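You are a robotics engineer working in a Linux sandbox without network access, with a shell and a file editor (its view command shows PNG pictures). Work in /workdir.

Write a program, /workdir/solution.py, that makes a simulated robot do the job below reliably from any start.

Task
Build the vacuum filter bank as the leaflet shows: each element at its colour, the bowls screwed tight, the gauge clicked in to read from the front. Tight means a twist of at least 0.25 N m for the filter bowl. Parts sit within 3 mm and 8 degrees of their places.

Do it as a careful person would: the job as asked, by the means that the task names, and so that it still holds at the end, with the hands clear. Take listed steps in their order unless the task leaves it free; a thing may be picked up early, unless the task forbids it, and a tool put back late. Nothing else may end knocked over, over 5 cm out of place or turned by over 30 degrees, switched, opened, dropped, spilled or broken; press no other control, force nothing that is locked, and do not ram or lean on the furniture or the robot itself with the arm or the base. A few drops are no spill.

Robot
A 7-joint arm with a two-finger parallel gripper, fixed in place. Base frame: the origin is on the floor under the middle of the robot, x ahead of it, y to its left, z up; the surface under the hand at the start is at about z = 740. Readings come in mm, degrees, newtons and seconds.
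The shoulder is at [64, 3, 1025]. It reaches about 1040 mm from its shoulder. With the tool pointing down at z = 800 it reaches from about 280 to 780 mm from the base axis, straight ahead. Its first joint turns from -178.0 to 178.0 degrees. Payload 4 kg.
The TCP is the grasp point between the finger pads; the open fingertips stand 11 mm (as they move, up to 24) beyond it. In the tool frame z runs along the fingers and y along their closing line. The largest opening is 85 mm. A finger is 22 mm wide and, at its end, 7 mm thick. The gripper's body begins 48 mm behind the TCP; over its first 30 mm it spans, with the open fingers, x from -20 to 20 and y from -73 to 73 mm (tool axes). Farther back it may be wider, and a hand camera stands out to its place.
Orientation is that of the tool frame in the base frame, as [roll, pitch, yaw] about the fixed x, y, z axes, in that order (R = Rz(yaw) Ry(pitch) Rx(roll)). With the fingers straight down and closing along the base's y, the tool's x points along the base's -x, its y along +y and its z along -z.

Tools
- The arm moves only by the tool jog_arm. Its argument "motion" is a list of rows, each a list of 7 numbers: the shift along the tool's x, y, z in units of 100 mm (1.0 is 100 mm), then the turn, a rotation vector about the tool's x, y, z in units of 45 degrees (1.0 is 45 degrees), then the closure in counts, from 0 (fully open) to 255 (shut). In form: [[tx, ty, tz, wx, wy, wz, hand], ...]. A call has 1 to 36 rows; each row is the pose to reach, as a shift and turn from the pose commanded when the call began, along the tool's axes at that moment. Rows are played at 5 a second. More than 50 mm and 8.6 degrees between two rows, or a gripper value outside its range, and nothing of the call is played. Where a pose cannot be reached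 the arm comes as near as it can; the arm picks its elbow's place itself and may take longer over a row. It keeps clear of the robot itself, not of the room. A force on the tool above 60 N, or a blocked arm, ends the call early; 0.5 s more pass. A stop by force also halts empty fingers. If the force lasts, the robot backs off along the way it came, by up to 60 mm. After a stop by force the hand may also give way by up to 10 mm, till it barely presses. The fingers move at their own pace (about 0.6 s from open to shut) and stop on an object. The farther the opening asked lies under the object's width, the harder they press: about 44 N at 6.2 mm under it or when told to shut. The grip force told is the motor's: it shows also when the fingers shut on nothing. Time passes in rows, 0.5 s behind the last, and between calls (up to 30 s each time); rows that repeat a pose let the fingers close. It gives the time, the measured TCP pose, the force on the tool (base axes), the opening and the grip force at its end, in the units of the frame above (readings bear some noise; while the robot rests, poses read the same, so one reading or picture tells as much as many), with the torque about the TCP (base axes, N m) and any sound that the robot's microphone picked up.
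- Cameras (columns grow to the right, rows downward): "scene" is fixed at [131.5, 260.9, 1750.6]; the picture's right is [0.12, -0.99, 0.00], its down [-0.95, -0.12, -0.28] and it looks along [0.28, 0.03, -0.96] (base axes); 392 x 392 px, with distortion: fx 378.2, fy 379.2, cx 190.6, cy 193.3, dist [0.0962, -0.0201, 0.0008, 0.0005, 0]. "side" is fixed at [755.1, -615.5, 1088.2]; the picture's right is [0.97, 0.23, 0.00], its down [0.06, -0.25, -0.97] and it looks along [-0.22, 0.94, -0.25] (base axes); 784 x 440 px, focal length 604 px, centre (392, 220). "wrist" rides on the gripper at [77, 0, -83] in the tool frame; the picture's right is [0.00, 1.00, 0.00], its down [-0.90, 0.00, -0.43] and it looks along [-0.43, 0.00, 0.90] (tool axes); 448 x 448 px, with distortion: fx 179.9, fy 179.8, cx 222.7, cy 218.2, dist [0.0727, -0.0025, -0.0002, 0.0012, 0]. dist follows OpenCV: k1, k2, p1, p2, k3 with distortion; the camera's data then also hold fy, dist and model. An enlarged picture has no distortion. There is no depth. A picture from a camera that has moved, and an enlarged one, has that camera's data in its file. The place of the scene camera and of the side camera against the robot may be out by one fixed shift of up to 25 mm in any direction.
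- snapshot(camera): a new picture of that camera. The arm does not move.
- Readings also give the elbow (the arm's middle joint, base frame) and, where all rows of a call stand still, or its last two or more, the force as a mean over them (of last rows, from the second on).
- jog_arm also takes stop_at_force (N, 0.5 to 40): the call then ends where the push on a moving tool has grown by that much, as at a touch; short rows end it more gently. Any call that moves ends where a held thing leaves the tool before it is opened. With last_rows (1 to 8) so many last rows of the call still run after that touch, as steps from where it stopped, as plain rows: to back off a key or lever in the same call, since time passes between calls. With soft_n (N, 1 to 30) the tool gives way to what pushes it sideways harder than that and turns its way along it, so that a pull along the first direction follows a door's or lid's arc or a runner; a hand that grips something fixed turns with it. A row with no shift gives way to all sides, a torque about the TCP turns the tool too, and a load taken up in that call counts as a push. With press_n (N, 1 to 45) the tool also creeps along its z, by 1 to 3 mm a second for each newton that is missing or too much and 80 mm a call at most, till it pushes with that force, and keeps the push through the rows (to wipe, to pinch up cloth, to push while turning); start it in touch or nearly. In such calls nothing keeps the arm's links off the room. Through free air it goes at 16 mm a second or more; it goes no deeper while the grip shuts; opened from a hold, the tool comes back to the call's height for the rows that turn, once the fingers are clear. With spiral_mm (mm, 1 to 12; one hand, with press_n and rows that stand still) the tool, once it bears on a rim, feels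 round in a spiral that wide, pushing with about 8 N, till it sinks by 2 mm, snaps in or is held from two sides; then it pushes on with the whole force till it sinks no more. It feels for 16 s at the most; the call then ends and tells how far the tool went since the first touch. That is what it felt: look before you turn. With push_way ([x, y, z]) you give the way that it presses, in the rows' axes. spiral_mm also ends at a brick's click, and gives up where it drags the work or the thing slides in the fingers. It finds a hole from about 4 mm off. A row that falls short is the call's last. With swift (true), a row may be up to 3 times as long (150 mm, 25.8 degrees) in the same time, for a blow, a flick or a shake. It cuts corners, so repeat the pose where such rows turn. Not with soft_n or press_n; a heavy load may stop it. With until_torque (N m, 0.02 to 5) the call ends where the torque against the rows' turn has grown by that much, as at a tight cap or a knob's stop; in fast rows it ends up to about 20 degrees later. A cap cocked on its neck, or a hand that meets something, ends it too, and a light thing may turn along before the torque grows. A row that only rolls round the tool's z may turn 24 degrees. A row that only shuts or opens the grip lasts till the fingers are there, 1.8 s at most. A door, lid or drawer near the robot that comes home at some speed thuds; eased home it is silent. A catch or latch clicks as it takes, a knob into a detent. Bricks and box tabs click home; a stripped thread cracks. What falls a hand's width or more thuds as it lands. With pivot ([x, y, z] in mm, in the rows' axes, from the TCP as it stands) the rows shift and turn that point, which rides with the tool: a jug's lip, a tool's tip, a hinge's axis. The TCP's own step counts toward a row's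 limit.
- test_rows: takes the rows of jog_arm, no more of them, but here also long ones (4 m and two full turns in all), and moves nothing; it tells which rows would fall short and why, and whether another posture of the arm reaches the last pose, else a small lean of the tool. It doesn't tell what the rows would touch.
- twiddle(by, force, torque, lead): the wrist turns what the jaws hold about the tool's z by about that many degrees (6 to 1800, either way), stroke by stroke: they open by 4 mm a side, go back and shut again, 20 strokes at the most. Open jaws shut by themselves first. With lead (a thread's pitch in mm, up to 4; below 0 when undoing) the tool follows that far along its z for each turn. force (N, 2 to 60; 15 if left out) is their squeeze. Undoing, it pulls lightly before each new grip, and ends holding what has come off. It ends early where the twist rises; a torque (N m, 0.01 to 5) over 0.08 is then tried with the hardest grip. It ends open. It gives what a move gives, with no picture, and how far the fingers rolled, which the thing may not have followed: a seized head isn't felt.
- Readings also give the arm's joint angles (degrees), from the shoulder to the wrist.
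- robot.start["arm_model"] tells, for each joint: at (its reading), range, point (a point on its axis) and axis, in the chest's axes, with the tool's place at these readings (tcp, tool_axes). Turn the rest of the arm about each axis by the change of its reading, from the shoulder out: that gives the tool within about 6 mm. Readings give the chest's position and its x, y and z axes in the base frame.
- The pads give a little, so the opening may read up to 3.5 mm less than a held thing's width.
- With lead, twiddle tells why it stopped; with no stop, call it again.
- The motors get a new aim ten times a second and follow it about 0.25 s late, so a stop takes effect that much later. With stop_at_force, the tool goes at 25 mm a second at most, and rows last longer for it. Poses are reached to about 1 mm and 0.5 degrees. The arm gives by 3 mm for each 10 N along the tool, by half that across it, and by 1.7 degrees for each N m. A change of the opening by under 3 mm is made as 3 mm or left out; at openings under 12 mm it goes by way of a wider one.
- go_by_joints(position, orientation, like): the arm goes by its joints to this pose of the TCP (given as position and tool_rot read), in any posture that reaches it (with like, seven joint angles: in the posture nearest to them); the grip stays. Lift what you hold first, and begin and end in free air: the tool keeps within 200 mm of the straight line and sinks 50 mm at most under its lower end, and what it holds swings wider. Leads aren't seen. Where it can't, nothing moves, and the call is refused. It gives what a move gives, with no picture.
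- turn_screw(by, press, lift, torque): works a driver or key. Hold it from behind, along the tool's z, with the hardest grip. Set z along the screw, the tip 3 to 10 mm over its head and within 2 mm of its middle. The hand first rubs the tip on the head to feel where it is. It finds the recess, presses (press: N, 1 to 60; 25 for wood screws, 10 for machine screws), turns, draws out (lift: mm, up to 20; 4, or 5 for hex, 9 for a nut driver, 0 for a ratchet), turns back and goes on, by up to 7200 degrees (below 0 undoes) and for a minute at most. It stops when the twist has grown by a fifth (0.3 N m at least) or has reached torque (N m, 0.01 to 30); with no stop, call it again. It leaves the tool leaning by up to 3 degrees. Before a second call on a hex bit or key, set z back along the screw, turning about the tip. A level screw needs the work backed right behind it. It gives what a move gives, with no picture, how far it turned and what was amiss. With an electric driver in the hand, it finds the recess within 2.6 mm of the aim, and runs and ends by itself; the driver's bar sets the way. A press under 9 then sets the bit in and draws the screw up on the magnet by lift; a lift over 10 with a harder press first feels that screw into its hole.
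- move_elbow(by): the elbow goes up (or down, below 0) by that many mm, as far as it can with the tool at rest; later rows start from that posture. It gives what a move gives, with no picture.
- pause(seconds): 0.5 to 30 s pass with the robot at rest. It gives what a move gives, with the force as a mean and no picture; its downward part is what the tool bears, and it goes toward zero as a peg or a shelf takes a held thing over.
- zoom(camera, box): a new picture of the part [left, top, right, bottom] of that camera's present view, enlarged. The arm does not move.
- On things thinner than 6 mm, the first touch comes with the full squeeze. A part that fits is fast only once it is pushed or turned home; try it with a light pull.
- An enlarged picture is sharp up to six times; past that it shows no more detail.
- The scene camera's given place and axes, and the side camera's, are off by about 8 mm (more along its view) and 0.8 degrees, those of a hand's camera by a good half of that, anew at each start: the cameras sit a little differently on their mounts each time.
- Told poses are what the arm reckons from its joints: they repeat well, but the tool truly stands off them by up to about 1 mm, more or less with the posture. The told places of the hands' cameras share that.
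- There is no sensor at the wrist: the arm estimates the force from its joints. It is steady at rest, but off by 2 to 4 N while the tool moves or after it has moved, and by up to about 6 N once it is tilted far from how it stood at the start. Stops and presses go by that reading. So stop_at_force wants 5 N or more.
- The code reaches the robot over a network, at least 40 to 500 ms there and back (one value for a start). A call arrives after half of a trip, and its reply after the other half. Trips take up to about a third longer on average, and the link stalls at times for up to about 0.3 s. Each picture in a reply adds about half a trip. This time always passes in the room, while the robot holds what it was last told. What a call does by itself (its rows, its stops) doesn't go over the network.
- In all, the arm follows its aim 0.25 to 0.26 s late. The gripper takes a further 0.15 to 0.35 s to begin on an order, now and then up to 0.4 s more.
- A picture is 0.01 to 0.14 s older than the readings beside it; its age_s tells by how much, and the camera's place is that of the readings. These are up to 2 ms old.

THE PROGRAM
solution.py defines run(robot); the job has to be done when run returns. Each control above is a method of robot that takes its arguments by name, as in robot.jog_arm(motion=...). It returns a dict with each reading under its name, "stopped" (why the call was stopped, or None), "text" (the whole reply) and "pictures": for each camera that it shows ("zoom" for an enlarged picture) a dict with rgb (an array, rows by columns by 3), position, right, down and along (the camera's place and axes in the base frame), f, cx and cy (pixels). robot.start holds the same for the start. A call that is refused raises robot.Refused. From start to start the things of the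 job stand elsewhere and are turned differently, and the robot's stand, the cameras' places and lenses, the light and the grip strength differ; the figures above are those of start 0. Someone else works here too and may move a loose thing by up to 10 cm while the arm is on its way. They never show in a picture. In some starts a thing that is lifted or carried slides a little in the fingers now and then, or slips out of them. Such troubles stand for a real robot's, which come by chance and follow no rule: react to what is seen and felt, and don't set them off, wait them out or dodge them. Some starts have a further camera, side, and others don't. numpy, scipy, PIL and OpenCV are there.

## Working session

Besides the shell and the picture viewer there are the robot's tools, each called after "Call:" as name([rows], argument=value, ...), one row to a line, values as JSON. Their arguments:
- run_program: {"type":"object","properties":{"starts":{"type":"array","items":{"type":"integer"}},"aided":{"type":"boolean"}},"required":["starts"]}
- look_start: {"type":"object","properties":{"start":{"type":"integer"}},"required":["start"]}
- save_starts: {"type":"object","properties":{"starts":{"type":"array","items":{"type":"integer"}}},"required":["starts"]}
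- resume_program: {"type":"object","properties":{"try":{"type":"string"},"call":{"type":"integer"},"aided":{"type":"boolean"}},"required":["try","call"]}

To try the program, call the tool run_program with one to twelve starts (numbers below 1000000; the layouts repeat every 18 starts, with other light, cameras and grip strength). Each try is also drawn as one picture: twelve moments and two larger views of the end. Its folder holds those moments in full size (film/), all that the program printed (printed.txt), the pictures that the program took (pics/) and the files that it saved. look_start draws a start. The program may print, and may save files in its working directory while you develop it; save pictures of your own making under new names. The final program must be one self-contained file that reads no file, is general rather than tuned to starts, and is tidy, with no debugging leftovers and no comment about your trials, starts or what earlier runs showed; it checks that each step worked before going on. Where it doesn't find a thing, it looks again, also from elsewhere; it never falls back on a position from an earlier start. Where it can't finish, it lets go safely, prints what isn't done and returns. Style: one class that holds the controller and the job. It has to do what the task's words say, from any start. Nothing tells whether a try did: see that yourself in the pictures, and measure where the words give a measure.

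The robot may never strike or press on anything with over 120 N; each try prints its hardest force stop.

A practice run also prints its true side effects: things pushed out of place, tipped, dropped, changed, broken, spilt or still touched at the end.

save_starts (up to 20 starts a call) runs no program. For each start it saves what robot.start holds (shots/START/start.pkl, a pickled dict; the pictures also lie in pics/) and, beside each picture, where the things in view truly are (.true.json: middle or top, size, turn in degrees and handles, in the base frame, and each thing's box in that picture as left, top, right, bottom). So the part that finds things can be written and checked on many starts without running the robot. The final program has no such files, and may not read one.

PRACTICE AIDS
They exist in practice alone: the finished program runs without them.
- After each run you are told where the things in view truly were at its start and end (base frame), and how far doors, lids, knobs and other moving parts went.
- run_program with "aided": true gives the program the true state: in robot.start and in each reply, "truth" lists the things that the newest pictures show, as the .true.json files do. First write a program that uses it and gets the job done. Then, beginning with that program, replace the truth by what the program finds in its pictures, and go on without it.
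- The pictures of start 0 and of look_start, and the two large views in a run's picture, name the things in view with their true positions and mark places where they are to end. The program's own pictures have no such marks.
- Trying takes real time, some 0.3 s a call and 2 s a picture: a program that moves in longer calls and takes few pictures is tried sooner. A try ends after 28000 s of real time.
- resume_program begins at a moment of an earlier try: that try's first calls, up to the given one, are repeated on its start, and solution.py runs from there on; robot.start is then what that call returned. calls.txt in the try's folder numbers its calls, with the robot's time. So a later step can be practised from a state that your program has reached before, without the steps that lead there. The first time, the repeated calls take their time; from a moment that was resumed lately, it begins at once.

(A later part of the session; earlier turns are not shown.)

Call:
run_program(starts=[92,93,94,95,96,97,98,99,100,101,104,108])

```text
start 92: the program ran to its end; ended at 667 s after 275 calls; force stops 0; side effects: none; picture: runs/054_start92/film.png
truly, at the start (base frame, mm): filter manifold middle [373.0, 312.0, 770.0], turned -51.0 degrees; seal ring middle [54.0, 556.0, 760.0], turned 135.0 degrees; core tube middle [37.0, 503.0, 773.0], turned 36.0 degrees; white filter element middle [257.0, 548.0, 769.0], turned 78.0 degrees; seal ring middle [115.0, 496.0, 760.0], turned 135.0 degrees; core tube middle [146.0, 561.0, 773.0], turned -121.0 degrees; yellow filter element middle [134.0, 678.0, 769.0], turned 144.0 degrees; seal ring middle [175.0, 436.0, 760.0], turned 135.0 degrees; core tube middle [248.0, 298.0, 765.0], turned 51.0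 degrees; green filter element middle [218.0, 600.0, 769.0], turned 135.0 degrees; filter bowl middle [590.0, 211.0, 782.0], turned 132.0 degrees; filter bowl middle [641.0, 140.0, 773.0], turned -85.0 degrees; filter bowl middle [703.0, 84.0, 782.0], turned 132.0 degrees; vacuum gauge middle [582.0, 103.0, 762.0], turned -4.0 degrees; leaflet middle [652.0, 525.0, 873.0], turned -60.0 degrees; parts board middle [161.0, 543.0, 750.0], turned -45.0 degrees
truly, at the end (base frame, mm): filter manifold middle [373.0, 312.0, 770.0], turned -51.0 degrees; seal ring middle [305.0, 391.0, 783.0], turned 45.0 degrees; core tube middle [37.0, 503.0, 773.0], turned 36.0 degrees; white filter element middle [257.0, 548.0, 769.0], turned 78.0 degrees; seal ring middle [358.0, 331.0, 772.0], turned -88.0 degrees; core tube middle [146.0, 561.0, 773.0], turned -121.0 degrees; yellow filter element middle [134.0, 678.0, 769.0], turned 144.0 degrees; seal ring middle [406.0, 270.0, 772.0], turned -149.0 degrees; core tube middle [248.0, 298.0, 765.0], turned 51.0 degrees; green filter element middle [218.0, 600.0, 769.0], turned 135.0 degrees; filter bowl middle [590.0, 211.0, 782.0], turned 132.0 degrees; filter bowl middle [641.0, 140.0, 773.0], turned -85.0 degrees; filter bowl middle [703.0, 84.0, 782.0], turned 132.0 degrees; vacuum gauge middle [582.0, 103.0, 762.0], turned -4.0 degrees; parts board middle [161.0, 543.0, 750.0], turned -45.0 degrees
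UNDONE [('seal ring', 0), ('core tube', 0), ('core tube', 1), ('core tube', 2), ('filter element', 0), ('filter element', 1), ('filter element', 2), ('filter bowl', 0), ('filter bowl', 1), ('filter bowl', 2), ('vacuum gauge', 3)] 11 troubles 5 cpu 183 MB 153

start 93: the program ran to its end; ended at 1393 s after 502 calls; force stops 0; side effects: none; picture: runs/054_start93/film.png
truly, at the start (base frame, mm): filter manifold middle [514.0, 305.0, 770.0], turned -47.0 degrees; seal ring middle [196.0, 556.0, 760.0], turned 135.0 degrees; core tube middle [98.0, 601.0, 765.0], turned 133.0 degrees; white filter element middle [419.0, 540.0, 769.0], turned 135.0 degrees; seal ring middle [256.0, 496.0, 760.0], turned 135.0 degrees; core tube middle [349.0, 515.0, 773.0], turned -108.0 degrees; yellow filter element middle [302.0, 637.0, 769.0], turned -5.0 degrees; seal ring middle [316.0, 436.0, 760.0], turned 135.0 degrees; core tube middle [499.0, 538.0, 765.0], turned -57.0 degrees; green filter element middle [359.0, 600.0, 769.0], turned 135.0 degrees; filter bowl middle [715.0, 198.0, 773.0], turned -22.0 degrees; filter bowl middle [759.0, 132.0, 782.0], turned 137.0 degrees; filter bowl middle [821.0, 74.0, 782.0], turned 137.0 degrees; vacuum gauge middle [700.0, 85.0, 765.0], turned -31.0 degrees; parts board middle [722.0, 92.0, 751.0], turned -43.0 degrees
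truly, at the end (base frame, mm): filter manifold middle [513.0, 304.0, 770.0], turned -47.0 degrees; seal ring middle [444.0, 377.0, 772.0], turned 86.0 degrees; core tube middle [496.0, 322.0, 810.0], turned -49.0 degrees; white filter element middle [444.0, 376.0, 806.0], turned 8.0 degrees; seal ring middle [496.0, 321.0, 772.0], turned 70.0 degrees; core tube middle [444.0, 377.0, 810.0], turned 132.0 degrees; yellow filter element middle [497.0, 321.0, 806.0], turned -153.0 degrees; seal ring middle [549.0, 266.0, 772.0], turned -94.0 degrees; core tube middle [549.0, 266.0, 810.0], turned 43.0 degrees; green filter element middle [549.0, 266.0, 806.0], turned -118.0 degrees; filter bowl middle [549.0, 265.0, 809.0], turned -50.0 degrees; filter bowl middle [444.0, 378.0, 809.0], turned 40.0 degrees; filter bowl middle [496.0, 321.0, 809.0], turned 6.0 degrees; vacuum gauge middle [592.0, 219.0, 791.0], turned -47.0 degrees; parts board middle [722.0, 92.0, 751.0], turned -43.0 degrees
UNDONE [] 0 troubles 1 cpu 257 MB 159

start 94: the program ran to its end; ended at 1549 s after 532 calls; force stops 0; side effects: none; picture: runs/054_start94/film.png
truly, at the start (base frame, mm): filter manifold middle [423.0, 355.0, 770.0], turned -41.0 degrees; seal ring middle [90.0, 592.0, 760.0], turned 135.0 degrees; core tube middle [258.0, 727.0, 747.0], turned 135.0 degrees; white filter element middle [346.0, 546.0, 769.0], turned -121.0 degrees; seal ring middle [150.0, 532.0, 760.0], turned 135.0 degrees; core tube middle [201.0, 622.0, 773.0], turned -126.0 degrees; yellow filter element middle [150.0, 737.0, 765.0], turned 112.0 degrees; seal ring middle [210.0, 472.0, 760.0], turned 135.0 degrees; core tube middle [391.0, 607.0, 765.0], turned -41.0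 degrees; green filter element middle [274.0, 610.0, 769.0], turned -38.0 degrees; filter bowl middle [606.0, 234.0, 773.0], turned -124.0 degrees; filter bowl middle [678.0, 174.0, 782.0], turned 145.0 degrees; filter bowl middle [747.0, 125.0, 782.0], turned 145.0 degrees; vacuum gauge middle [622.0, 123.0, 765.0], turned -79.0 degrees; parts board middle [197.0, 578.0, 750.0], turned -45.0 degrees
truly, at the end (base frame, mm): filter manifold middle [423.0, 354.0, 770.0], turned -41.0 degrees; seal ring middle [348.0, 421.0, 772.0], turned 66.0 degrees; core tube middle [463.0, 320.0, 810.0], turned -134.0 degrees; white filter element middle [346.0, 421.0, 806.0], turned 119.0 degrees; seal ring middle [405.0, 370.0, 772.0], turned -41.0 degrees; core tube middle [347.0, 421.0, 810.0], turned 92.0 degrees; yellow filter element middle [405.0, 370.0, 806.0], turned 8.0 degrees; seal ring middle [462.0, 319.0, 772.0], turned -101.0 degrees; core tube middle [404.0, 370.0, 810.0], turned -174.0 degrees; green filter element middle [463.0, 321.0, 806.0], turned 71.0 degrees; filter bowl middle [463.0, 319.0, 809.0], turned -58.0 degrees; filter bowl middle [347.0, 421.0, 809.0], turned 66.0 degrees; filter bowl middle [405.0, 370.0, 809.0], turned 33.0 degrees; vacuum gauge middle [510.0, 278.0, 791.0], turned -41.0 degrees; parts board middle [646.0, 130.0, 751.0], turned -35.0 degrees
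UNDONE [] 0 troubles 2 cpu 324 MB 162

start 95: the program ran to its end; ended at 1389 s after 518 calls; force stops 0; side effects: none; picture: runs/054_start95/film.png
truly, at the start (base frame, mm): filter manifold middle [415.0, 341.0, 770.0], turned -50.0 degrees; seal ring middle [90.0, 592.0, 760.0], turned 135.0 degrees; core tube middle [6.0, 534.0, 765.0], turned -105.0 degrees; white filter element middle [302.0, 576.0, 769.0], turned 56.0 degrees; seal ring middle [150.0, 532.0, 760.0], turned 135.0 degrees; core tube middle [214.0, 590.0, 773.0], turned 102.0 degrees; yellow filter element middle [223.0, 816.0, 761.0], turned -172.0 degrees; seal ring middle [210.0, 472.0, 760.0], turned 135.0 degrees; core tube middle [187.0, 381.0, 765.0], turned 45.0 degrees; green filter element middle [253.0, 635.0, 769.0], turned 135.0 degrees; filter bowl middle [643.0, 239.0, 773.0], turned 154.0 degrees; filter bowl middle [689.0, 166.0, 782.0], turned 137.0 degrees; filter bowl middle [752.0, 109.0, 782.0], turned 137.0 degrees; vacuum gauge middle [587.0, 123.0, 768.0], turned 50.0 degrees; parts board middle [197.0, 578.0, 750.0], turned -45.0 degrees
truly, at the end (base frame, mm): filter manifold middle [415.0, 341.0, 770.0], turned -50.0 degrees; seal ring middle [350.0, 418.0, 772.0], turned 83.0 degrees; core tube middle [449.0, 300.0, 810.0], turned -33.0 degrees; white filter element middle [351.0, 418.0, 806.0], turned -89.0 degrees; seal ring middle [400.0, 359.0, 772.0], turned -96.0 degrees; core tube middle [350.0, 418.0, 810.0], turned -39.0 degrees; yellow filter element middle [399.0, 358.0, 806.0], turned 100.0 degrees; seal ring middle [448.0, 300.0, 772.0], turned -109.0 degrees; core tube middle [399.0, 359.0, 810.0], turned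 -110.0 degrees; green filter element middle [449.0, 300.0, 806.0], turned -130.0 degrees; filter bowl middle [449.0, 300.0, 809.0], turned -158.0 degrees; filter bowl middle [350.0, 418.0, 809.0], turned 62.0 degrees; filter bowl middle [400.0, 359.0, 809.0], turned 83.0 degrees; vacuum gauge middle [490.0, 252.0, 791.0], turned -49.0 degrees; parts board middle [652.0, 126.0, 751.0], turned -43.0 degrees
UNDONE [] 0 troubles 1 cpu 298 MB 154

start 96: the program ran to its end; ended at 1187 s after 467 calls; force stops 0; side effects: none; picture: runs/054_start96/film.png
truly, at the start (base frame, mm): filter manifold middle [488.0, 280.0, 770.0], turned -56.0 degrees; seal ring middle [161.0, 521.0, 760.0], turned 135.0 degrees; core tube middle [90.0, 566.0, 765.0], turned 23.0 degrees; white filter element middle [393.0, 489.0, 769.0], turned -154.0 degrees; seal ring middle [221.0, 461.0, 760.0], turned 135.0 degrees; core tube middle [296.0, 515.0, 773.0], turned -49.0 degrees; yellow filter element middle [291.0, 725.0, 761.0], turned 41.0 degrees; seal ring middle [281.0, 401.0, 760.0], turned 135.0 degrees; core tube middle [524.0, 404.0, 765.0], turned 52.0 degrees; green filter element middle [324.0, 564.0, 769.0], turned 135.0 degrees; filter bowl middle [672.0, 153.0, 782.0], turned 139.0 degrees; filter bowl middle [736.0, 97.0, 782.0], turned 139.0 degrees; filter bowl middle [800.0, 41.0, 782.0], turned 139.0 degrees; vacuum gauge middle [669.0, 48.0, 765.0], turned -143.0 degrees; parts board middle [700.0, 56.0, 751.0], turned -41.0 degrees
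truly, at the end (base frame, mm): filter manifold middle [486.0, 280.0, 770.0], turned -56.0 degrees; seal ring middle [429.0, 364.0, 772.0], turned 39.0 degrees; core tube middle [515.0, 236.0, 810.0], turned 101.0 degrees; white filter element middle [430.0, 363.0, 806.0], turned 75.0 degrees; seal ring middle [472.0, 300.0, 772.0], turned 51.0 degrees; core tube middle [430.0, 363.0, 810.0], turned 179.0 degrees; yellow filter element middle [473.0, 300.0, 806.0], turned -72.0 degrees; seal ring middle [515.0, 236.0, 772.0], turned 153.0 degrees; core tube middle [473.0, 300.0, 810.0], turned -78.0 degrees; green filter element middle [515.0, 235.0, 806.0], turned -125.0 degrees; filter bowl middle [472.0, 300.0, 809.0], turned 29.0 degrees; filter bowl middle [516.0, 236.0, 809.0], turned -75.0 degrees; filter bowl middle [429.0, 363.0, 809.0], turned 97.0 degrees; vacuum gauge middle [551.0, 184.0, 791.0], turned -56.0 degrees; parts board middle [266.0, 508.0, 750.0], turned -45.0 degrees
UNDONE [] 0 troubles 0 cpu 210 MB 155

start 97: the program ran to its end; ended at 1291 s after 516 calls; force stops 0; side effects: none; picture: runs/054_start97/film.png
truly, at the start (base frame, mm): filter manifold middle [501.0, 298.0, 770.0], turned -48.0 degrees; seal ring middle [161.0, 521.0, 760.0], turned 135.0 degrees; core tube middle [158.0, 623.0, 747.0], turned -127.0 degrees; white filter element middle [384.0, 504.0, 769.0], turned 135.0 degrees; seal ring middle [221.0, 461.0, 760.0], turned 135.0 degrees; core tube middle [257.0, 544.0, 773.0], turned -113.0 degrees; yellow filter element middle [295.0, 617.0, 769.0], turned -83.0 degrees; seal ring middle [281.0, 401.0, 760.0], turned 135.0 degrees; core tube middle [179.0, 393.0, 765.0], turned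 65.0 degrees; green filter element middle [324.0, 564.0, 769.0], turned 135.0 degrees; filter bowl middle [679.0, 173.0, 782.0], turned 138.0 degrees; filter bowl middle [742.0, 115.0, 782.0], turned 138.0 degrees; filter bowl middle [805.0, 58.0, 782.0], turned 138.0 degrees; vacuum gauge middle [708.0, 65.0, 768.0], turned -42.0 degrees; parts board middle [267.0, 508.0, 750.0], turned -45.0 degrees
truly, at the end (base frame, mm): filter manifold middle [500.0, 297.0, 770.0], turned -47.0 degrees; seal ring middle [431.0, 370.0, 772.0], turned 60.0 degrees; core tube middle [536.0, 259.0, 810.0], turned 137.0 degrees; white filter element middle [431.0, 370.0, 806.0], turned 12.0 degrees; seal ring middle [483.0, 314.0, 772.0], turned -32.0 degrees; core tube middle [431.0, 371.0, 810.0], turned 110.0 degrees; yellow filter element middle [483.0, 314.0, 806.0], turned 124.0 degrees; seal ring middle [536.0, 259.0, 772.0], turned -110.0 degrees; core tube middle [484.0, 314.0, 810.0], turned -87.0 degrees; green filter element middle [536.0, 259.0, 806.0], turned -138.0 degrees; filter bowl middle [536.0, 258.0, 809.0], turned -82.0 degrees; filter bowl middle [431.0, 371.0, 809.0], turned 52.0 degrees; filter bowl middle [484.0, 315.0, 809.0], turned 49.0 degrees; vacuum gauge middle [579.0, 212.0, 791.0], turned -47.0 degrees; parts board middle [705.0, 75.0, 751.0], turned -42.0 degrees
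UNDONE [] 0 troubles 0 cpu 240 MB 160

start 98: the program ran to its end; ended at 1415 s after 480 calls; force stops 0; side effects: none; picture: runs/054_start98/film.png
truly, at the start (base frame, mm): filter manifold middle [479.0, 17.0, 770.0], turned -90.0 degrees; seal ring middle [382.0, 405.0, 760.0], turned 90.0 degrees; core tube middle [450.0, 489.0, 765.0], turned 178.0 degrees; white filter element middle [528.0, 235.0, 769.0], turned 90.0 degrees; seal ring middle [382.0, 320.0, 760.0], turned 90.0 degrees; core tube middle [478.0, 301.0, 773.0], turned -178.0 degrees; yellow filter element middle [533.0, 432.0, 769.0], turned 5.0 degrees; seal ring middle [382.0, 235.0, 760.0], turned 90.0 degrees; core tube middle [630.0, 185.0, 765.0], turned 113.0 degrees; green filter element middle [528.0, 320.0, 769.0], turned 90.0 degrees; filter bowl middle [472.0, -198.0, 773.0], turned 123.0 degrees; filter bowl middle [493.0, -302.0, 782.0], turned 97.0 degrees; filter bowl middle [503.0, -387.0, 782.0], turned 97.0 degrees; vacuum gauge middle [389.0, -314.0, 768.0], turned -83.0 degrees; parts board middle [439.0, -309.0, 751.0], turned -83.0 degrees; leaflet middle [780.0, -48.0, 873.0], turned -93.0 degrees
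truly, at the end (base frame, mm): filter manifold middle [479.0, 17.0, 770.0], turned -90.0 degrees; seal ring middle [479.0, 119.0, 772.0], turned -3.0 degrees; core tube middle [479.0, 41.0, 810.0], turned -3.0 degrees; white filter element middle [480.0, 119.0, 806.0], turned -64.0 degrees; seal ring middle [479.0, 41.0, 772.0], turned -149.0 degrees; core tube middle [479.0, 119.0, 810.0], turned 57.0 degrees; yellow filter element middle [479.0, 40.0, 806.0], turned -169.0 degrees; seal ring middle [478.0, -35.0, 772.0], turned 91.0 degrees; core tube middle [479.0, -35.0, 810.0], turned -140.0 degrees; green filter element middle [480.0, -35.0, 806.0], turned 178.0 degrees; filter bowl middle [479.0, -36.0, 809.0], turned -177.0 degrees; filter bowl middle [479.0, 118.0, 809.0], turned 15.0 degrees; filter bowl middle [479.0, 41.0, 809.0], turned -15.0 degrees; vacuum gauge middle [479.0, -99.0, 791.0], turned -90.0 degrees; parts board middle [439.0, -309.0, 751.0], turned -83.0 degrees; leaflet middle [780.0, -48.0, 873.0], turned -93.0 degrees
UNDONE [] 0 troubles 1 cpu 237 MB 153

start 99: the program ran to its end; ended at 1334 s after 468 calls; force stops 0; side effects: none; picture: runs/054_start99/film.png
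truly, at the start (base frame, mm): filter manifold middle [411.0, -196.0, 770.0], turned 90.0 degrees; seal ring middle [338.0, 204.0, 760.0], turned 88.0 degrees; core tube middle [235.0, 137.0, 765.0], turned -72.0 degrees; white filter element middle [485.0, 55.0, 769.0], turned 129.0 degrees; seal ring middle [335.0, 119.0, 760.0], turned 88.0 degrees; core tube middle [414.0, 159.0, 773.0], turned -111.0 degrees; yellow filter element middle [483.0, 239.0, 769.0], turned -75.0 degrees; seal ring middle [332.0, 34.0, 760.0], turned 88.0 degrees; core tube middle [555.0, -72.0, 765.0], turned 12.0 degrees; green filter element middle [481.0, 114.0, 769.0], turned 88.0 degrees; filter bowl middle [453.0, -415.0, 782.0], turned 90.0 degrees; filter bowl middle [453.0, -500.0, 782.0], turned 90.0 degrees; filter bowl middle [435.0, -586.0, 773.0], turned -29.0 degrees; vacuum gauge middle [348.0, -500.0, 768.0], turned -90.0 degrees; parts board middle [401.0, 117.0, 750.0], turned -92.0 degrees
truly, at the end (base frame, mm): filter manifold middle [410.0, -197.0, 770.0], turned 90.0 degrees; seal ring middle [412.0, -298.0, 772.0], turned -153.0 degrees; core tube middle [410.0, -220.0, 810.0], turned 134.0 degrees; white filter element middle [411.0, -297.0, 806.0], turned 174.0 degrees; seal ring middle [411.0, -220.0, 772.0], turned -168.0 degrees; core tube middle [410.0, -298.0, 810.0], turned -51.0 degrees; yellow filter element middle [410.0, -220.0, 806.0], turned 80.0 degrees; seal ring middle [410.0, -143.0, 772.0], turned 14.0 degrees; core tube middle [410.0, -144.0, 810.0], turned -120.0 degrees; green filter element middle [410.0, -145.0, 806.0], turned -60.0 degrees; filter bowl middle [410.0, -221.0, 809.0], turned -22.0 degrees; filter bowl middle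 [411.0, -298.0, 809.0], turned -140.0 degrees; filter bowl middle [410.0, -144.0, 809.0], turned 111.0 degrees; vacuum gauge middle [410.0, -81.0, 791.0], turned 90.0 degrees; parts board middle [400.0, 117.0, 750.0], turned -92.0 degrees; leaflet middle [723.0, -181.0, 873.0], turned -80.0 degrees
UNDONE [] 0 troubles 0 cpu 255 MB 160

start 100: the program ran to its end; ended at 1082 s after 421 calls; force stops 0; side effects: none; picture: runs/054_start100/film.png
truly, at the start (base frame, mm): filter manifold middle [447.0, -92.0, 770.0], turned -95.0 degrees; seal ring middle [382.0, 305.0, 760.0], turned 90.0 degrees; core tube middle [330.0, 304.0, 773.0], turned 171.0 degrees; white filter element middle [512.0, 167.0, 769.0], turned 44.0 degrees; seal ring middle [382.0, 220.0, 760.0], turned 90.0 degrees; core tube middle [456.0, 220.0, 773.0], turned 90.0 degrees; yellow filter element middle [531.0, 340.0, 769.0], turned 50.0 degrees; seal ring middle [382.0, 135.0, 760.0], turned 90.0 degrees; core tube middle [630.0, 66.0, 765.0], turned 76.0 degrees; green filter element middle [528.0, 220.0, 769.0], turned 90.0 degrees; filter bowl middle [503.0, -315.0, 782.0], turned 90.0 degrees; filter bowl middle [503.0, -400.0, 782.0], turned 90.0 degrees; filter bowl middle [503.0, -485.0, 782.0], turned 90.0 degrees; vacuum gauge middle [398.0, -400.0, 768.0], turned -90.0 degrees; parts board middle [448.0, 220.0, 750.0], turned -90.0 degrees
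truly, at the end (base frame, mm): filter manifold middle [446.0, -91.0, 770.0], turned -95.0 degrees; seal ring middle [454.0, 10.0, 772.0], turned -24.0 degrees; core tube middle [447.0, -67.0, 810.0], turned -15.0 degrees; white filter element middle [454.0, 10.0, 806.0], turned -97.0 degrees; seal ring middle [448.0, -67.0, 772.0], turned 25.0 degrees; core tube middle [454.0, 10.0, 810.0], turned -50.0 degrees; yellow filter element middle [447.0, -67.0, 806.0], turned -121.0 degrees; seal ring middle [441.0, -143.0, 772.0], turned -156.0 degrees; core tube middle [442.0, -143.0, 810.0], turned -171.0 degrees; green filter element middle [442.0, -144.0, 806.0], turned 178.0 degrees; filter bowl middle [448.0, -67.0, 809.0], turned -14.0 degrees; filter bowl middle [454.0, 10.0, 809.0], turned 0.0 degrees; filter bowl middle [441.0, -143.0, 809.0], turned -104.0 degrees; vacuum gauge middle [436.0, -206.0, 791.0], turned -95.0 degrees; parts board middle [448.0, -400.0, 751.0], turned -90.0 degrees
UNDONE [] 0 troubles 0 cpu 203 MB 156

start 101: the program ran to its end; ended at 1353 s after 461 calls; force stops 0; side effects: none; picture: runs/054_start101/film.png
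truly, at the start (base frame, mm): filter manifold middle [479.0, -3.0, 770.0], turned -89.0 degrees; seal ring middle [382.0, 405.0, 760.0], turned 90.0 degrees; core tube middle [290.0, 297.0, 765.0], turned -68.0 degrees; white filter element middle [533.0, 265.0, 769.0], turned -103.0 degrees; seal ring middle [382.0, 320.0, 760.0], turned 90.0 degrees; core tube middle [483.0, 351.0, 773.0], turned -33.0 degrees; yellow filter element middle [536.0, 374.0, 769.0], turned -161.0 degrees; seal ring middle [382.0, 235.0, 760.0], turned 90.0 degrees; core tube middle [483.0, 259.0, 773.0], turned -172.0 degrees; green filter element middle [528.0, 320.0, 769.0], turned 90.0 degrees; filter bowl middle [494.0, -214.0, 782.0], turned 91.0 degrees; filter bowl middle [495.0, -299.0, 782.0], turned 91.0 degrees; filter bowl middle [496.0, -384.0, 782.0], turned 91.0 degrees; vacuum gauge middle [390.0, -301.0, 768.0], turned -89.0 degrees; parts board middle [448.0, 320.0, 750.0], turned -90.0 degrees; leaflet middle [770.0, 37.0, 873.0], turned -93.0 degrees
truly, at the end (base frame, mm): filter manifold middle [479.0, -3.0, 770.0], turned -89.0 degrees; seal ring middle [476.0, 98.0, 772.0], turned 34.0 degrees; core tube middle [479.0, -56.0, 810.0], turned 25.0 degrees; white filter element middle [477.0, 97.0, 806.0], turned 110.0 degrees; seal ring middle [478.0, 21.0, 772.0], turned -134.0 degrees; core tube middle [477.0, 98.0, 810.0], turned -167.0 degrees; yellow filter element middle [478.0, 21.0, 806.0], turned 37.0 degrees; seal ring middle [479.0, -56.0, 772.0], turned 91.0 degrees; core tube middle [479.0, 21.0, 810.0], turned 9.0 degrees; green filter element middle [479.0, -55.0, 806.0], turned -172.0 degrees; filter bowl middle [479.0, -56.0, 809.0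], turned -130.0 degrees; filter bowl middle [477.0, 98.0, 809.0], turned 27.0 degrees; filter bowl middle [478.0, 21.0, 809.0], turned -4.0 degrees; vacuum gauge middle [480.0, -119.0, 791.0], turned -90.0 degrees; parts board middle [440.0, -300.0, 751.0], turned -89.0 degrees; leaflet middle [770.0, 37.0, 873.0], turned -93.0 degrees
UNDONE [] 0 troubles 0 cpu 203 MB 155

start 104: the program ran to its end; ended at 1436 s after 536 calls; force stops 0; side effects: none; picture: runs/054_start104/film.png
truly, at the start (base frame, mm): filter manifold middle [472.0, 267.0, 770.0], turned -39.0 degrees; seal ring middle [125.0, 486.0, 760.0], turned 135.0 degrees; core tube middle [268.0, 648.0, 747.0], turned -43.0 degrees; white filter element middle [375.0, 442.0, 769.0], turned 83.0 degrees; seal ring middle [185.0, 426.0, 760.0], turned 135.0 degrees; core tube middle [185.0, 501.0, 773.0], turned 4.0 degrees; yellow filter element middle [259.0, 542.0, 769.0], turned 169.0 degrees; seal ring middle [245.0, 366.0, 760.0], turned 135.0 degrees; core tube middle [351.0, 212.0, 765.0], turned -37.0 degrees; green filter element middle [305.0, 499.0, 769.0], turned -135.0 degrees; filter bowl middle [649.0, 133.0, 782.0], turned 135.0 degrees; filter bowl middle [693.0, 69.0, 773.0], turned 14.0 degrees; filter bowl middle [769.0, 13.0, 782.0], turned 135.0 degrees; vacuum gauge middle [635.0, -1.0, 768.0], turned -45.0 degrees; parts board middle [232.0, 472.0, 750.0], turned -45.0 degrees
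truly, at the end (base frame, mm): filter manifold middle [471.0, 266.0, 770.0], turned -39.0 degrees; seal ring middle [392.0, 329.0, 772.0], turned 80.0 degrees; core tube middle [513.0, 233.0, 810.0], turned 97.0 degrees; white filter element middle [393.0, 329.0, 806.0], turned -32.0 degrees; seal ring middle [452.0, 281.0, 772.0], turned 57.0 degrees; core tube middle [452.0, 281.0, 810.0], turned -168.0 degrees; yellow filter element middle [452.0, 281.0, 806.0], turned 13.0 degrees; seal ring middle [512.0, 233.0, 772.0], turned -99.0 degrees; core tube middle [392.0, 329.0, 810.0], turned -121.0 degrees; green filter element middle [513.0, 234.0, 806.0], turned -49.0 degrees; filter bowl middle [453.0, 281.0, 809.0], turned 43.0 degrees; filter bowl middle [513.0, 233.0, 809.0], turned 126.0 degrees; filter bowl middle [393.0, 329.0, 809.0], turned 14.0 degrees; vacuum gauge middle [562.0, 194.0, 791.0], turned -39.0 degrees; parts board middle [670.0, 34.0, 751.0], turned -45.0 degrees; leaflet middle [722.0, 460.0, 873.0], turned -65.0 degrees
UNDONE [] 0 troubles 2 cpu 303 MB 158

start 108: the program ran to its end; ended at 1332 s after 500 calls; force stops 0; side effects: none; picture: runs/054_start108/film.png
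truly, at the start (base frame, mm): filter manifold middle [506.0, 237.0, 770.0], turned -49.0 degrees; seal ring middle [161.0, 450.0, 760.0], turned 135.0 degrees; core tube middle [108.0, 366.0, 765.0], turned -77.0 degrees; white filter element middle [408.0, 395.0, 769.0], turned -43.0 degrees; seal ring middle [221.0, 390.0, 760.0], turned 135.0 degrees; core tube middle [292.0, 401.0, 773.0], turned -47.0 degrees; yellow filter element middle [251.0, 578.0, 769.0], turned 135.0 degrees; seal ring middle [281.0, 330.0, 760.0], turned 135.0 degrees; core tube middle [419.0, 134.0, 765.0], turned -105.0 degrees; green filter element middle [324.0, 494.0, 769.0], turned 135.0 degrees; filter bowl middle [684.0, 98.0, 782.0], turned 135.0 degrees; filter bowl middle [734.0, 31.0, 773.0], turned 38.0 degrees; filter bowl middle [810.0, -43.0, 773.0], turned -131.0 degrees; vacuum gauge middle [670.0, -37.0, 768.0], turned -45.0 degrees; leaflet middle [705.0, 443.0, 873.0], turned -50.0 degrees; parts board middle [267.0, 437.0, 750.0], turned -45.0 degrees
truly, at the end (base frame, mm): filter manifold middle [505.0, 236.0, 770.0], turned -49.0 degrees; seal ring middle [438.0, 311.0, 772.0], turned 36.0 degrees; core tube middle [540.0, 196.0, 810.0], turned -1.0 degrees; white filter element middle [440.0, 312.0, 806.0], turned -159.0 degrees; seal ring middle [490.0, 254.0, 772.0], turned -79.0 degrees; core tube middle [490.0, 254.0, 810.0], turned 144.0 degrees; yellow filter element middle [491.0, 254.0, 806.0], turned -35.0 degrees; seal ring middle [540.0, 196.0, 772.0], turned -108.0 degrees; core tube middle [439.0, 312.0, 810.0], turned -172.0 degrees; green filter element middle [541.0, 196.0, 806.0], turned -138.0 degrees; filter bowl middle [438.0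, 312.0, 809.0], turned 49.0 degrees; filter bowl middle [540.0, 196.0, 809.0], turned 131.0 degrees; filter bowl middle [489.0, 254.0, 809.0], turned 136.0 degrees; vacuum gauge middle [582.0, 149.0, 791.0], turned -47.0 degrees; parts board middle [706.0, -1.0, 751.0], turned -45.0 degrees; leaflet middle [705.0, 443.0, 873.0], turned -50.0 degrees
UNDONE [] 0 troubles 1 cpu 272 MB 155
```

```bash
cd /workdir && ls runs | tail -15 && wc -l src/*.py && cat runs/054_start92/log.txt | head -200
```

```text
053_start89
053_start90
053_start91
054_start100
054_start101
054_start104
054_start108
054_start92
054_start93
054_start94
054_start95
054_start96
054_start97
054_start98
054_start99
    73 src/10_geom.py
    54 src/20_cam.py
   270 src/30_edges.py
    42 src/40_models.py
    77 src/45_parts.py
   272 src/50_find.py
   156 src/60_arm.py
    98 src/65_grip.py
   235 src/70_job.py
   210 src/75_scene.py
   227 src/80_handle.py
   288 src/85_fit.py
   154 src/90_run.py
  2156 total
[   0 c0 #-1] unfold
[  76 c18 #7] seat [0.9, -2.1, -5.4] [-0.8, 0.3, -0.4] manifold [372.9, 310.8, 739.6] [-0.1, 0.1, -51.2]
[  78 c20 #8] jaws -0.04
[  82 c22 #9] leaflet [(array([572., 474.]), -58)]
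[  82 c22 #9] survey begins {} None
[ 108 c32 #14] examine seal ring [ 54. 555. 760.] -> ([55.3, 555.7, 760.5], 'tilt', 0.0, 0.9, None, False, False)
[ 116 c36 #16] examine seal ring [114. 494. 760.] -> ([114.7, 495.9, 760.5], 'tilt', 0.0, 0.9, None, False, False)
[ 121 c37 #16]    q [13, 34, -49, 122, 0, 31, 20] [68, 370, 864, 23, -9, 7]
[ 124 c40 #18] examine seal ring [175. 435. 760.] -> ([175.2, 435.9, 760.5], 'tilt', 0.0, 0.92, None, False, False)
[ 136 c44 #20] examine core tube [145. 560. 771.] -> ([146.4, 560.6, 773.0], 'tilt', 0.0, 0.95, None, False, False)
[ 151 c48 #22] examine core tube [ 33. 500. 764.] -> ([37.5, 503.4, 773.0], 'tilt', 0.0, 0.89, None, False, False)
[ 163 c49 #22]    q [-27, 31, -63, 135, 4, 28, 22] [49, 272, 868, 24, -8, 9]
[ 163 c50 #23] unfold
[ 176 c54 #24] examine core tube [247. 297. 765.] -> ([248.2, 298.5, 765.0], 'tilt', 0.0, 0.95, None, False, False)
[ 198 c58 #26] examine filter element [133. 675. 769.] -> ([133.9, 677.3, 769.0], 'tilt', 0.0, 0.8, 1, False, False)
[ 210 c62 #28] examine filter element [221. 600. 769.] -> ([217.8, 598.9, 769.0], 'tilt', 0.0, 0.79, 2, False, False)
[ 222 c66 #30] examine filter element [261. 545. 771.] -> ([256.8, 547.3, 769.0], 'tilt', 0.0, 0.77, 0, False, False)
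[ 247 c70 #32] examine filter bowl [639. 140. 772.] -> ([640.1, 140.2, 773.5], 'tilt', 90.5, 0.64, None, False, False)
[ 259 c74 #34] examine filter bowl [588. 209. 776.] -> ([589.4, 211.7, 782.2], 'tilt', 0.0, 0.65, None, False, False)
[ 270 c78 #36] examine filter bowl [698.  84. 776.] -> ([702.2, 84.7, 782.2], 'tilt', 0.0, 0.67, None, False, False)
[ 297 c82 #38] examine vacuum gauge [580. 104. 761.] -> ([581.7, 103.7, 763.4], 'tilt', 50.2, 0.76, None, False, -4.1)
[ 297 c82 #38] survey: boards [(True, array([160., 541.])), (False, array([603., 112.]))] lacking [0, 0, 0, 0, 0]
[ 297 c82 #38] == install seal ring 0
[ 297 c82 #38] grip seal ring at [ 55. 556. 758.] stance [88, 573, 778, 27, 17, 33] lean 0.0 w 9.0 True 0.4s
[ 308 c84 #39] confirm 0.9 [-0.2, 0.3, -0.0]
[ 317 c88 #40] ref moved 0.76 [0.11, -0.01, -0.12] w 8.7 23.8
[ 326 c91 #41] hold 0.81 foot moved [-0.05, -0.02, 0.3] y -18.45 swing [-0.3, -0.0, -0.2] w 8.7 23.9
[ 326 c91 #41] track 0.82 [-0.7, 1.2, 0.9] [-0.0, 0.0, 0.1]
[ 328 c92 #41] forget seal ring
[ 328 c92 #41] !! TROUBLE in install : the seal ring has left the hand 
[ 328 c92 #41] print: trouble: the seal ring has left the hand
[ 328 c93 #41]    ! [314.2, 358.8, 836.7] F [0.1, -1.0, 0.3] w 0.0 stopped in row 1: the held thing left the tool; the commanded pose is now the measured one
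[ 328 c93 #41] == install seal ring 0
[ 335 c97 #43] examine seal ring [309. 391. 774.] -> ([301.5, 398.2, 785.3], 'tilt', 25.2, 0.79, 0, True, False)
[ 335 c97 #43] survey begins {} [308.95852937 391.59488351 740.        ]
[ 335 c97 #43] survey: boards [(True, array([160., 541.])), (False, array([603., 112.]))] lacking [0, 0, 0, 0, 0]
[ 335 c97 #43] == install seal ring 0
[ 335 c97 #43] centre_ring [[-0.43, -0.04, 0.9], [-9.14, -1.7, 11.61]]
[ 339 c99 #44] track 0.77 [1.0, -0.6, -0.9] [-0.0, 0.0, -0.2]
[ 364 c113 #45] track 0.8 [-0.1, 0.3, 0.0] [-0.0, -0.0, -0.0]
[ 364 c113 #45] measure seal ring 0 False 0.23 [0.0, -0.1, -0.2] [0.9, 0.0, 0.0]
[ 373 c116 #45]    ! [310.5, 390.8, 810.2] F [-0.8, 0.0, 2.5] w 43.7 stopped in row 9: TOUCH
[ 374 c118 #46] track 0.75 [0.0, -0.7, -0.3] [0.0, -0.0, 0.0]
[ 374 c118 #46] measure seal ring 0 False 0.38 [0.0, 0.1, -3.4] [0.3, 0.5, 0.0]
[ 379 c120 #47] track 0.84 [0.2, -0.2, -0.3] [-0.0, -0.0, 0.0]
[ 379 c120 #47] measure seal ring 0 False 0.14 [0.1, 0.0, -1.2] [-0.1, 0.1, 0.0]
[ 381 c122 #48] track 0.84 [-1.0, 0.9, 0.9] [-0.0, 0.0, 0.2]
[ 381 c122 #48] measure seal ring 0 False 0.16 [-0.0, 0.0, -0.9] [0.6, -1.0, -0.0]
[ 385 c124 #49] track 0.8 [1.6, -0.7, 0.3] [0.0, 0.0, -0.4]
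[ 385 c124 #49] measure seal ring 0 False 0.4 [0.1, 0.0, 2.1] [0.2, 0.9, 0.0]
[ 385 c124 #49] verify seal ring False
[ 385 c124 #49] forget seal ring
[ 385 c124 #49] !! TROUBLE in install : the seal ring is not home 
[ 385 c124 #49] print: trouble: the seal ring is not home
[ 387 c125 #49] == install seal ring 1
[ 387 c125 #49] survey begins {} [310.01857408 389.88727606 740.        ]
[ 396 c131 #52] examine seal ring [302. 394. 760.] -> ([302.6, 394.1, 784.3], 'tilt', 24.8, 0.83, 0, True, False)
[ 396 c131 #52] survey: boards [(True, array([160., 541.])), (False, array([603., 112.]))] lacking [0, 0, 0, 0, 0]
[ 396 c131 #52] grip seal ring at [115. 496. 758.] stance [81, 517, 778, 26, 19, 36] lean 0.0 w 9.0 True 0.4s
[ 402 c133 #53] confirm 0.89 [-0.1, 0.2, -0.0]
[ 411 c137 #54] ref moved 0.62 [0.06, 0.41, 0.24] w 8.7 23.3
[ 420 c140 #55] hold 0.86 foot moved [0.22, -1.17, -1.17] y -19.41 swing [4.2, -3.2, 0.1] w 8.7 23.9
[ 420 c140 #55] track 0.84 [0.3, 0.2, -0.4] [-0.0, 0.0, 0.0]
[ 423 c142 #56] hold 0.86 foot moved [-0.02, 0.01, 0.07] y -19.41 swing [-0.1, -0.0, -0.0] w 8.7 24.0
[ 423 c142 #56] track 0.85 [0.2, 0.2, -0.2] [-0.0, -0.0, 0.1]
[ 442 c152 #57] track 0.89 [-0.3, -0.5, 0.0] [-0.0, 0.0, -0.1]
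[ 442 c152 #57] measure seal ring 1 True 0.76 [0.3, 0.2, -0.2] [0.0, 0.3, 0.0]
[ 442 c152 #57] == install seal ring 2
[ 442 c152 #57] grip seal ring at [175. 436. 758.] stance [72, 473, 778, 23, 23, 45] lean 0.0 w 9.0 True 0.5s
[ 449 c154 #58] confirm 0.9 [-0.6, 0.2, 0.0]
[ 458 c158 #59] ref moved 0.56 [0.4, -0.42, 0.26] w 8.7 23.2
[ 465 c161 #60] hold 0.76 foot moved [-0.1, -0.33, -0.4] y -18.96 swing [1.4, -1.9, 1.4] w 8.7 24.0
[ 465 c161 #60] track 0.89 [-0.9, -0.5, 0.0] [-0.0, -0.0, 0.2]
[ 468 c163 #61] hold 0.53 foot moved [-0.31, -0.67, -1.18] y -19.5 swing [3.3, 2.3, 1.4] w 8.7 23.5
[ 468 c163 #61] track 0.89 [0.1, -0.1, 0.1] [-0.0, -0.0, 0.0]
[ 470 c165 #62] hold 0.78 foot moved [0.07, -1.03, -1.59] y -20.36 swing [4.4, -3.5, 0.0] w 8.7 23.9
[ 470 c165 #62] track 0.89 [0.1, -0.0, -0.2] [-0.0, -0.0, -0.1]
[ 472 c167 #63] hold 0.77 foot moved [0.08, -0.01, -0.1] y -20.37 swing [0.1, 0.1, 0.0] w 8.7 24.2
[ 472 c167 #63] track 0.89 [-0.2, 0.2, -0.1] [-0.0, -0.0, -0.0]
[ 487 c174 #63]    ! [405.5, 268.0, 804.3] F [0.4, -0.5, 0.4] w 44.1 stopped in row 11: TOUCH
[ 489 c176 #64] track 0.88 [0.3, 0.4, 0.1] [0.0, 0.0, -0.1]
[ 489 c176 #64] measure seal ring 2 False 0.34 [-0.1, -0.0, 0.6] [1.3, -0.2, 0.0]
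[ 501 c182 #65] track 0.92 [-0.9, 0.0, 0.2] [-0.0, -0.0, 0.0]
[ 501 c182 #65] measure seal ring 2 True 0.71 [-0.0, -0.3, 0.3] [-0.1, 0.4, 0.0]
[ 501 c182 #65] == install seal ring 0
[ 501 c182 #65] centre_ring [[-0.38, -0.18, 0.91], [-6.99, -2.79, 10.83]]
[ 505 c184 #66] track 0.82 [0.3, 0.5, 0.0] [-0.0, -0.0, -0.0]
[ 528 c198 #67] track 0.8 [0.1, 0.1, 0.1] [-0.0, -0.0, 0.1]
[ 528 c198 #67] measure seal ring 0 False 0.11 [0.0, 0.0, -1.1] [-0.0, -0.2, -0.0]
[ 536 c201 #67]    ! [310.3, 390.3, 809.3] F [-0.6, 0.0, 3.2] w 43.7 stopped in row 10: TOUCH
[ 538 c203 #68] track 0.88 [0.3, -0.4, -0.5] [0.0, -0.0, -0.0]
[ 538 c203 #68] measure seal ring 0 False 0.14 [-0.1, 0.1, -1.8] [0.0, -1.0, -0.0]
[ 542 c205 #69] track 0.84 [-0.0, -0.0, -0.2] [-0.0, -0.0, 0.0]
[ 542 c205 #69] measure seal ring 0 False 0.0 [0.4, 0.1, -4.6] [-0.2, 0.4, 0.0]
[ 545 c207 #70] track 0.82 [-0.9, 0.6, 1.0] [-0.0, 0.0, 0.1]
[ 545 c207 #70] measure seal ring 0 False 0.28 [-0.1, 0.0, 1.6] [0.5, -0.6, -0.0]
[ 549 c209 #71] track 0.91 [1.2, -0.6, -0.2] [-0.0, -0.0, -0.3]
[ 549 c209 #71] measure seal ring 0 False 0.12 [-0.0, -0.1, -2.6] [0.3, -0.1, 0.0]
[ 549 c209 #71] verify seal ring False
[ 549 c209 #71] forget seal ring
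[ 549 c209 #71] !! TROUBLE in install : the seal ring is not home 
[ 549 c209 #71] print: trouble: the seal ring is not home
[ 551 c210 #71] == install seal ring 0
[ 557 c214 #73] examine seal ring [310. 390. 773.] -> ([305.9, 392.0, 785.5], 'tilt', 18.6, 0.81, 0, True, False)
[ 557 c214 #73] survey begins {} [309.9544823  389.96829561 740.        ]
[ 557 c214 #73] survey: boards [(True, array([160., 541.])), (False, array([603., 112.]))] lacking [0, 0, 0, 0, 0]
[ 557 c214 #73] == install seal ring 0
[ 557 c214 #73] centre_ring [[-0.29, -0.13, 0.95], [-3.45, -1.58, 12.12]]
[ 561 c216 #74] track 0.83 [-0.6, 0.3, 0.2] [-0.0, -0.0, 0.0]
[ 585 c230 #75] track 0.8 [0.0, 0.2, -0.3] [-0.0, -0.0, 0.0]
[ 585 c230 #75] measure seal ring 0 False 0.13 [-0.0, -0.0, -1.1] [0.3, -0.2, 0.0]
[ 593 c233 #75]    ! [310.3, 390.4, 808.6] F [0.6, -0.8, 1.7] w 45.2 stopped in row 10: TOUCH
[ 594 c234 #75]    ! [310.3, 390.5, 847.4] F [-0.9, 0.0, -0.8] w 43.3 stopped in row 3: the held thing left the tool; the commanded pose is now the measured one
[ 596 c236 #76] track 0.88 [0.2, -0.5, -0.4] [0.0, -0.0, 0.0]
[ 596 c236 #76] measure seal ring 0 False 0.28 [-0.1, 0.0, -0.4] [0.5, -1.8, -0.0]
[ 600 c238 #77] track 0.86 [0.1, -0.2, -0.1] [-0.0, -0.0, 0.0]
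[ 600 c238 #77] measure seal ring 0 False 0.07 [-0.0, -0.0, -0.1] [0.0, -0.0, -0.0]
[ 603 c240 #78] track 0.83 [-0.7, 0.8, 0.8] [-0.0, 0.0, 0.1]
[ 603 c240 #78] measure seal ring 0 False 0.21 [-0.0, -0.0, -0.1] [0.5, -0.6, -0.0]
[ 607 c242 #79] track 0.9 [1.0, -0.6, 0.1] [-0.0, 0.0, -0.3]
[ 607 c242 #79] measure seal ring 0 False 0.25 [-0.1, 0.1, -2.2] [0.1, -0.5, -0.0]
[ 607 c242 #79] verify seal ring False
[ 607 c242 #79] forget seal ring
[ 607 c242 #79] !! TROUBLE in install : the seal ring is not home 
[ 607 c242 #79] print: trouble: the seal ring is not home
[ 609 c243 #79] == install seal ring 0
[ 615 c247 #81] examine seal ring [310. 390. 774.] -> ([305.7, 390.9, 784.7], 'tilt', 24.9, 0.79, 0, True, False)
[ 615 c247 #81] survey begins {} [309.90535972 390.02892838 740.        ]
[ 615 c247 #81] survey: boards [(True, array([160., 541.])), (False, array([603., 112.]))] lacking [0, 0, 0, 0, 0]
[ 615 c247 #81] == install seal ring 0
[ 615 c247 #81] centre_ring [[-0.34, -0.26, 0.91], [-2.45, -2.15, 11.24]]
[ 619 c249 #82] track 0.84 [-0.6, 0.3, -0.2] [-0.0, -0.0, 0.0]
[ 640 c260 #82]    ! [309.7, 390.5, 797.1] F [0.5, -0.3, 3.7] w 43.3 stopped in row 15: TOUCH
[ 641 c262 #83] track 0.84 [-0.0, -0.1, -0.3] [-0.0, 0.0, -0.0]
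[ 641 c262 #83] measure seal ring 0 False 0.15 [0.0, 0.0, -1.5] [0.3, 0.1, 0.0]
[ 650 c265 #83]    ! [310.7, 390.4, 809.1] F [-0.6, -1.2, 2.1] w 44.1 stopped in row 10: TOUCH
[ 651 c267 #84] track 0.78 [0.5, 0.0, -0.8] [-0.0, -0.0, 0.2]
[ 651 c267 #84] measure seal ring 0 False 0.23 [-0.0, -0.1, -0.2] [0.3, -0.6, -0.0]
[ 655 c269 #85] track 0.85 [-0.1, -0.6, 0.3] [-0.0, -0.0, -0.1]
[ 655 c269 #85] measure seal ring 0 False 0.06 [-0.0, -0.0, -0.1] [0.0, -0.0, -0.0]
[ 658 c271 #86] track 0.85 [-1.1, 1.0, 1.1] [-0.0, 0.0, 0.2]
[ 658 c271 #86] measure seal ring 0 False 0.23 [-0.0, -0.0, -0.0] [0.9, -0.2, 0.0]
[ 662 c273 #87] track 0.89 [1.3, -0.7, 0.0] [-0.0, -0.0, -0.3]
[ 662 c273 #87] measure seal ring 0 False 0.25 [0.0, -0.1, -2.2] [0.5, -0.5, -0.0]
[ 662 c273 #87] verify seal ring False
[ 662 c273 #87] forget seal ring
[ 662 c273 #87] !! TROUBLE in install : the seal ring is not home 
[ 662 c273 #87] print: trouble: the seal ring is not home
```

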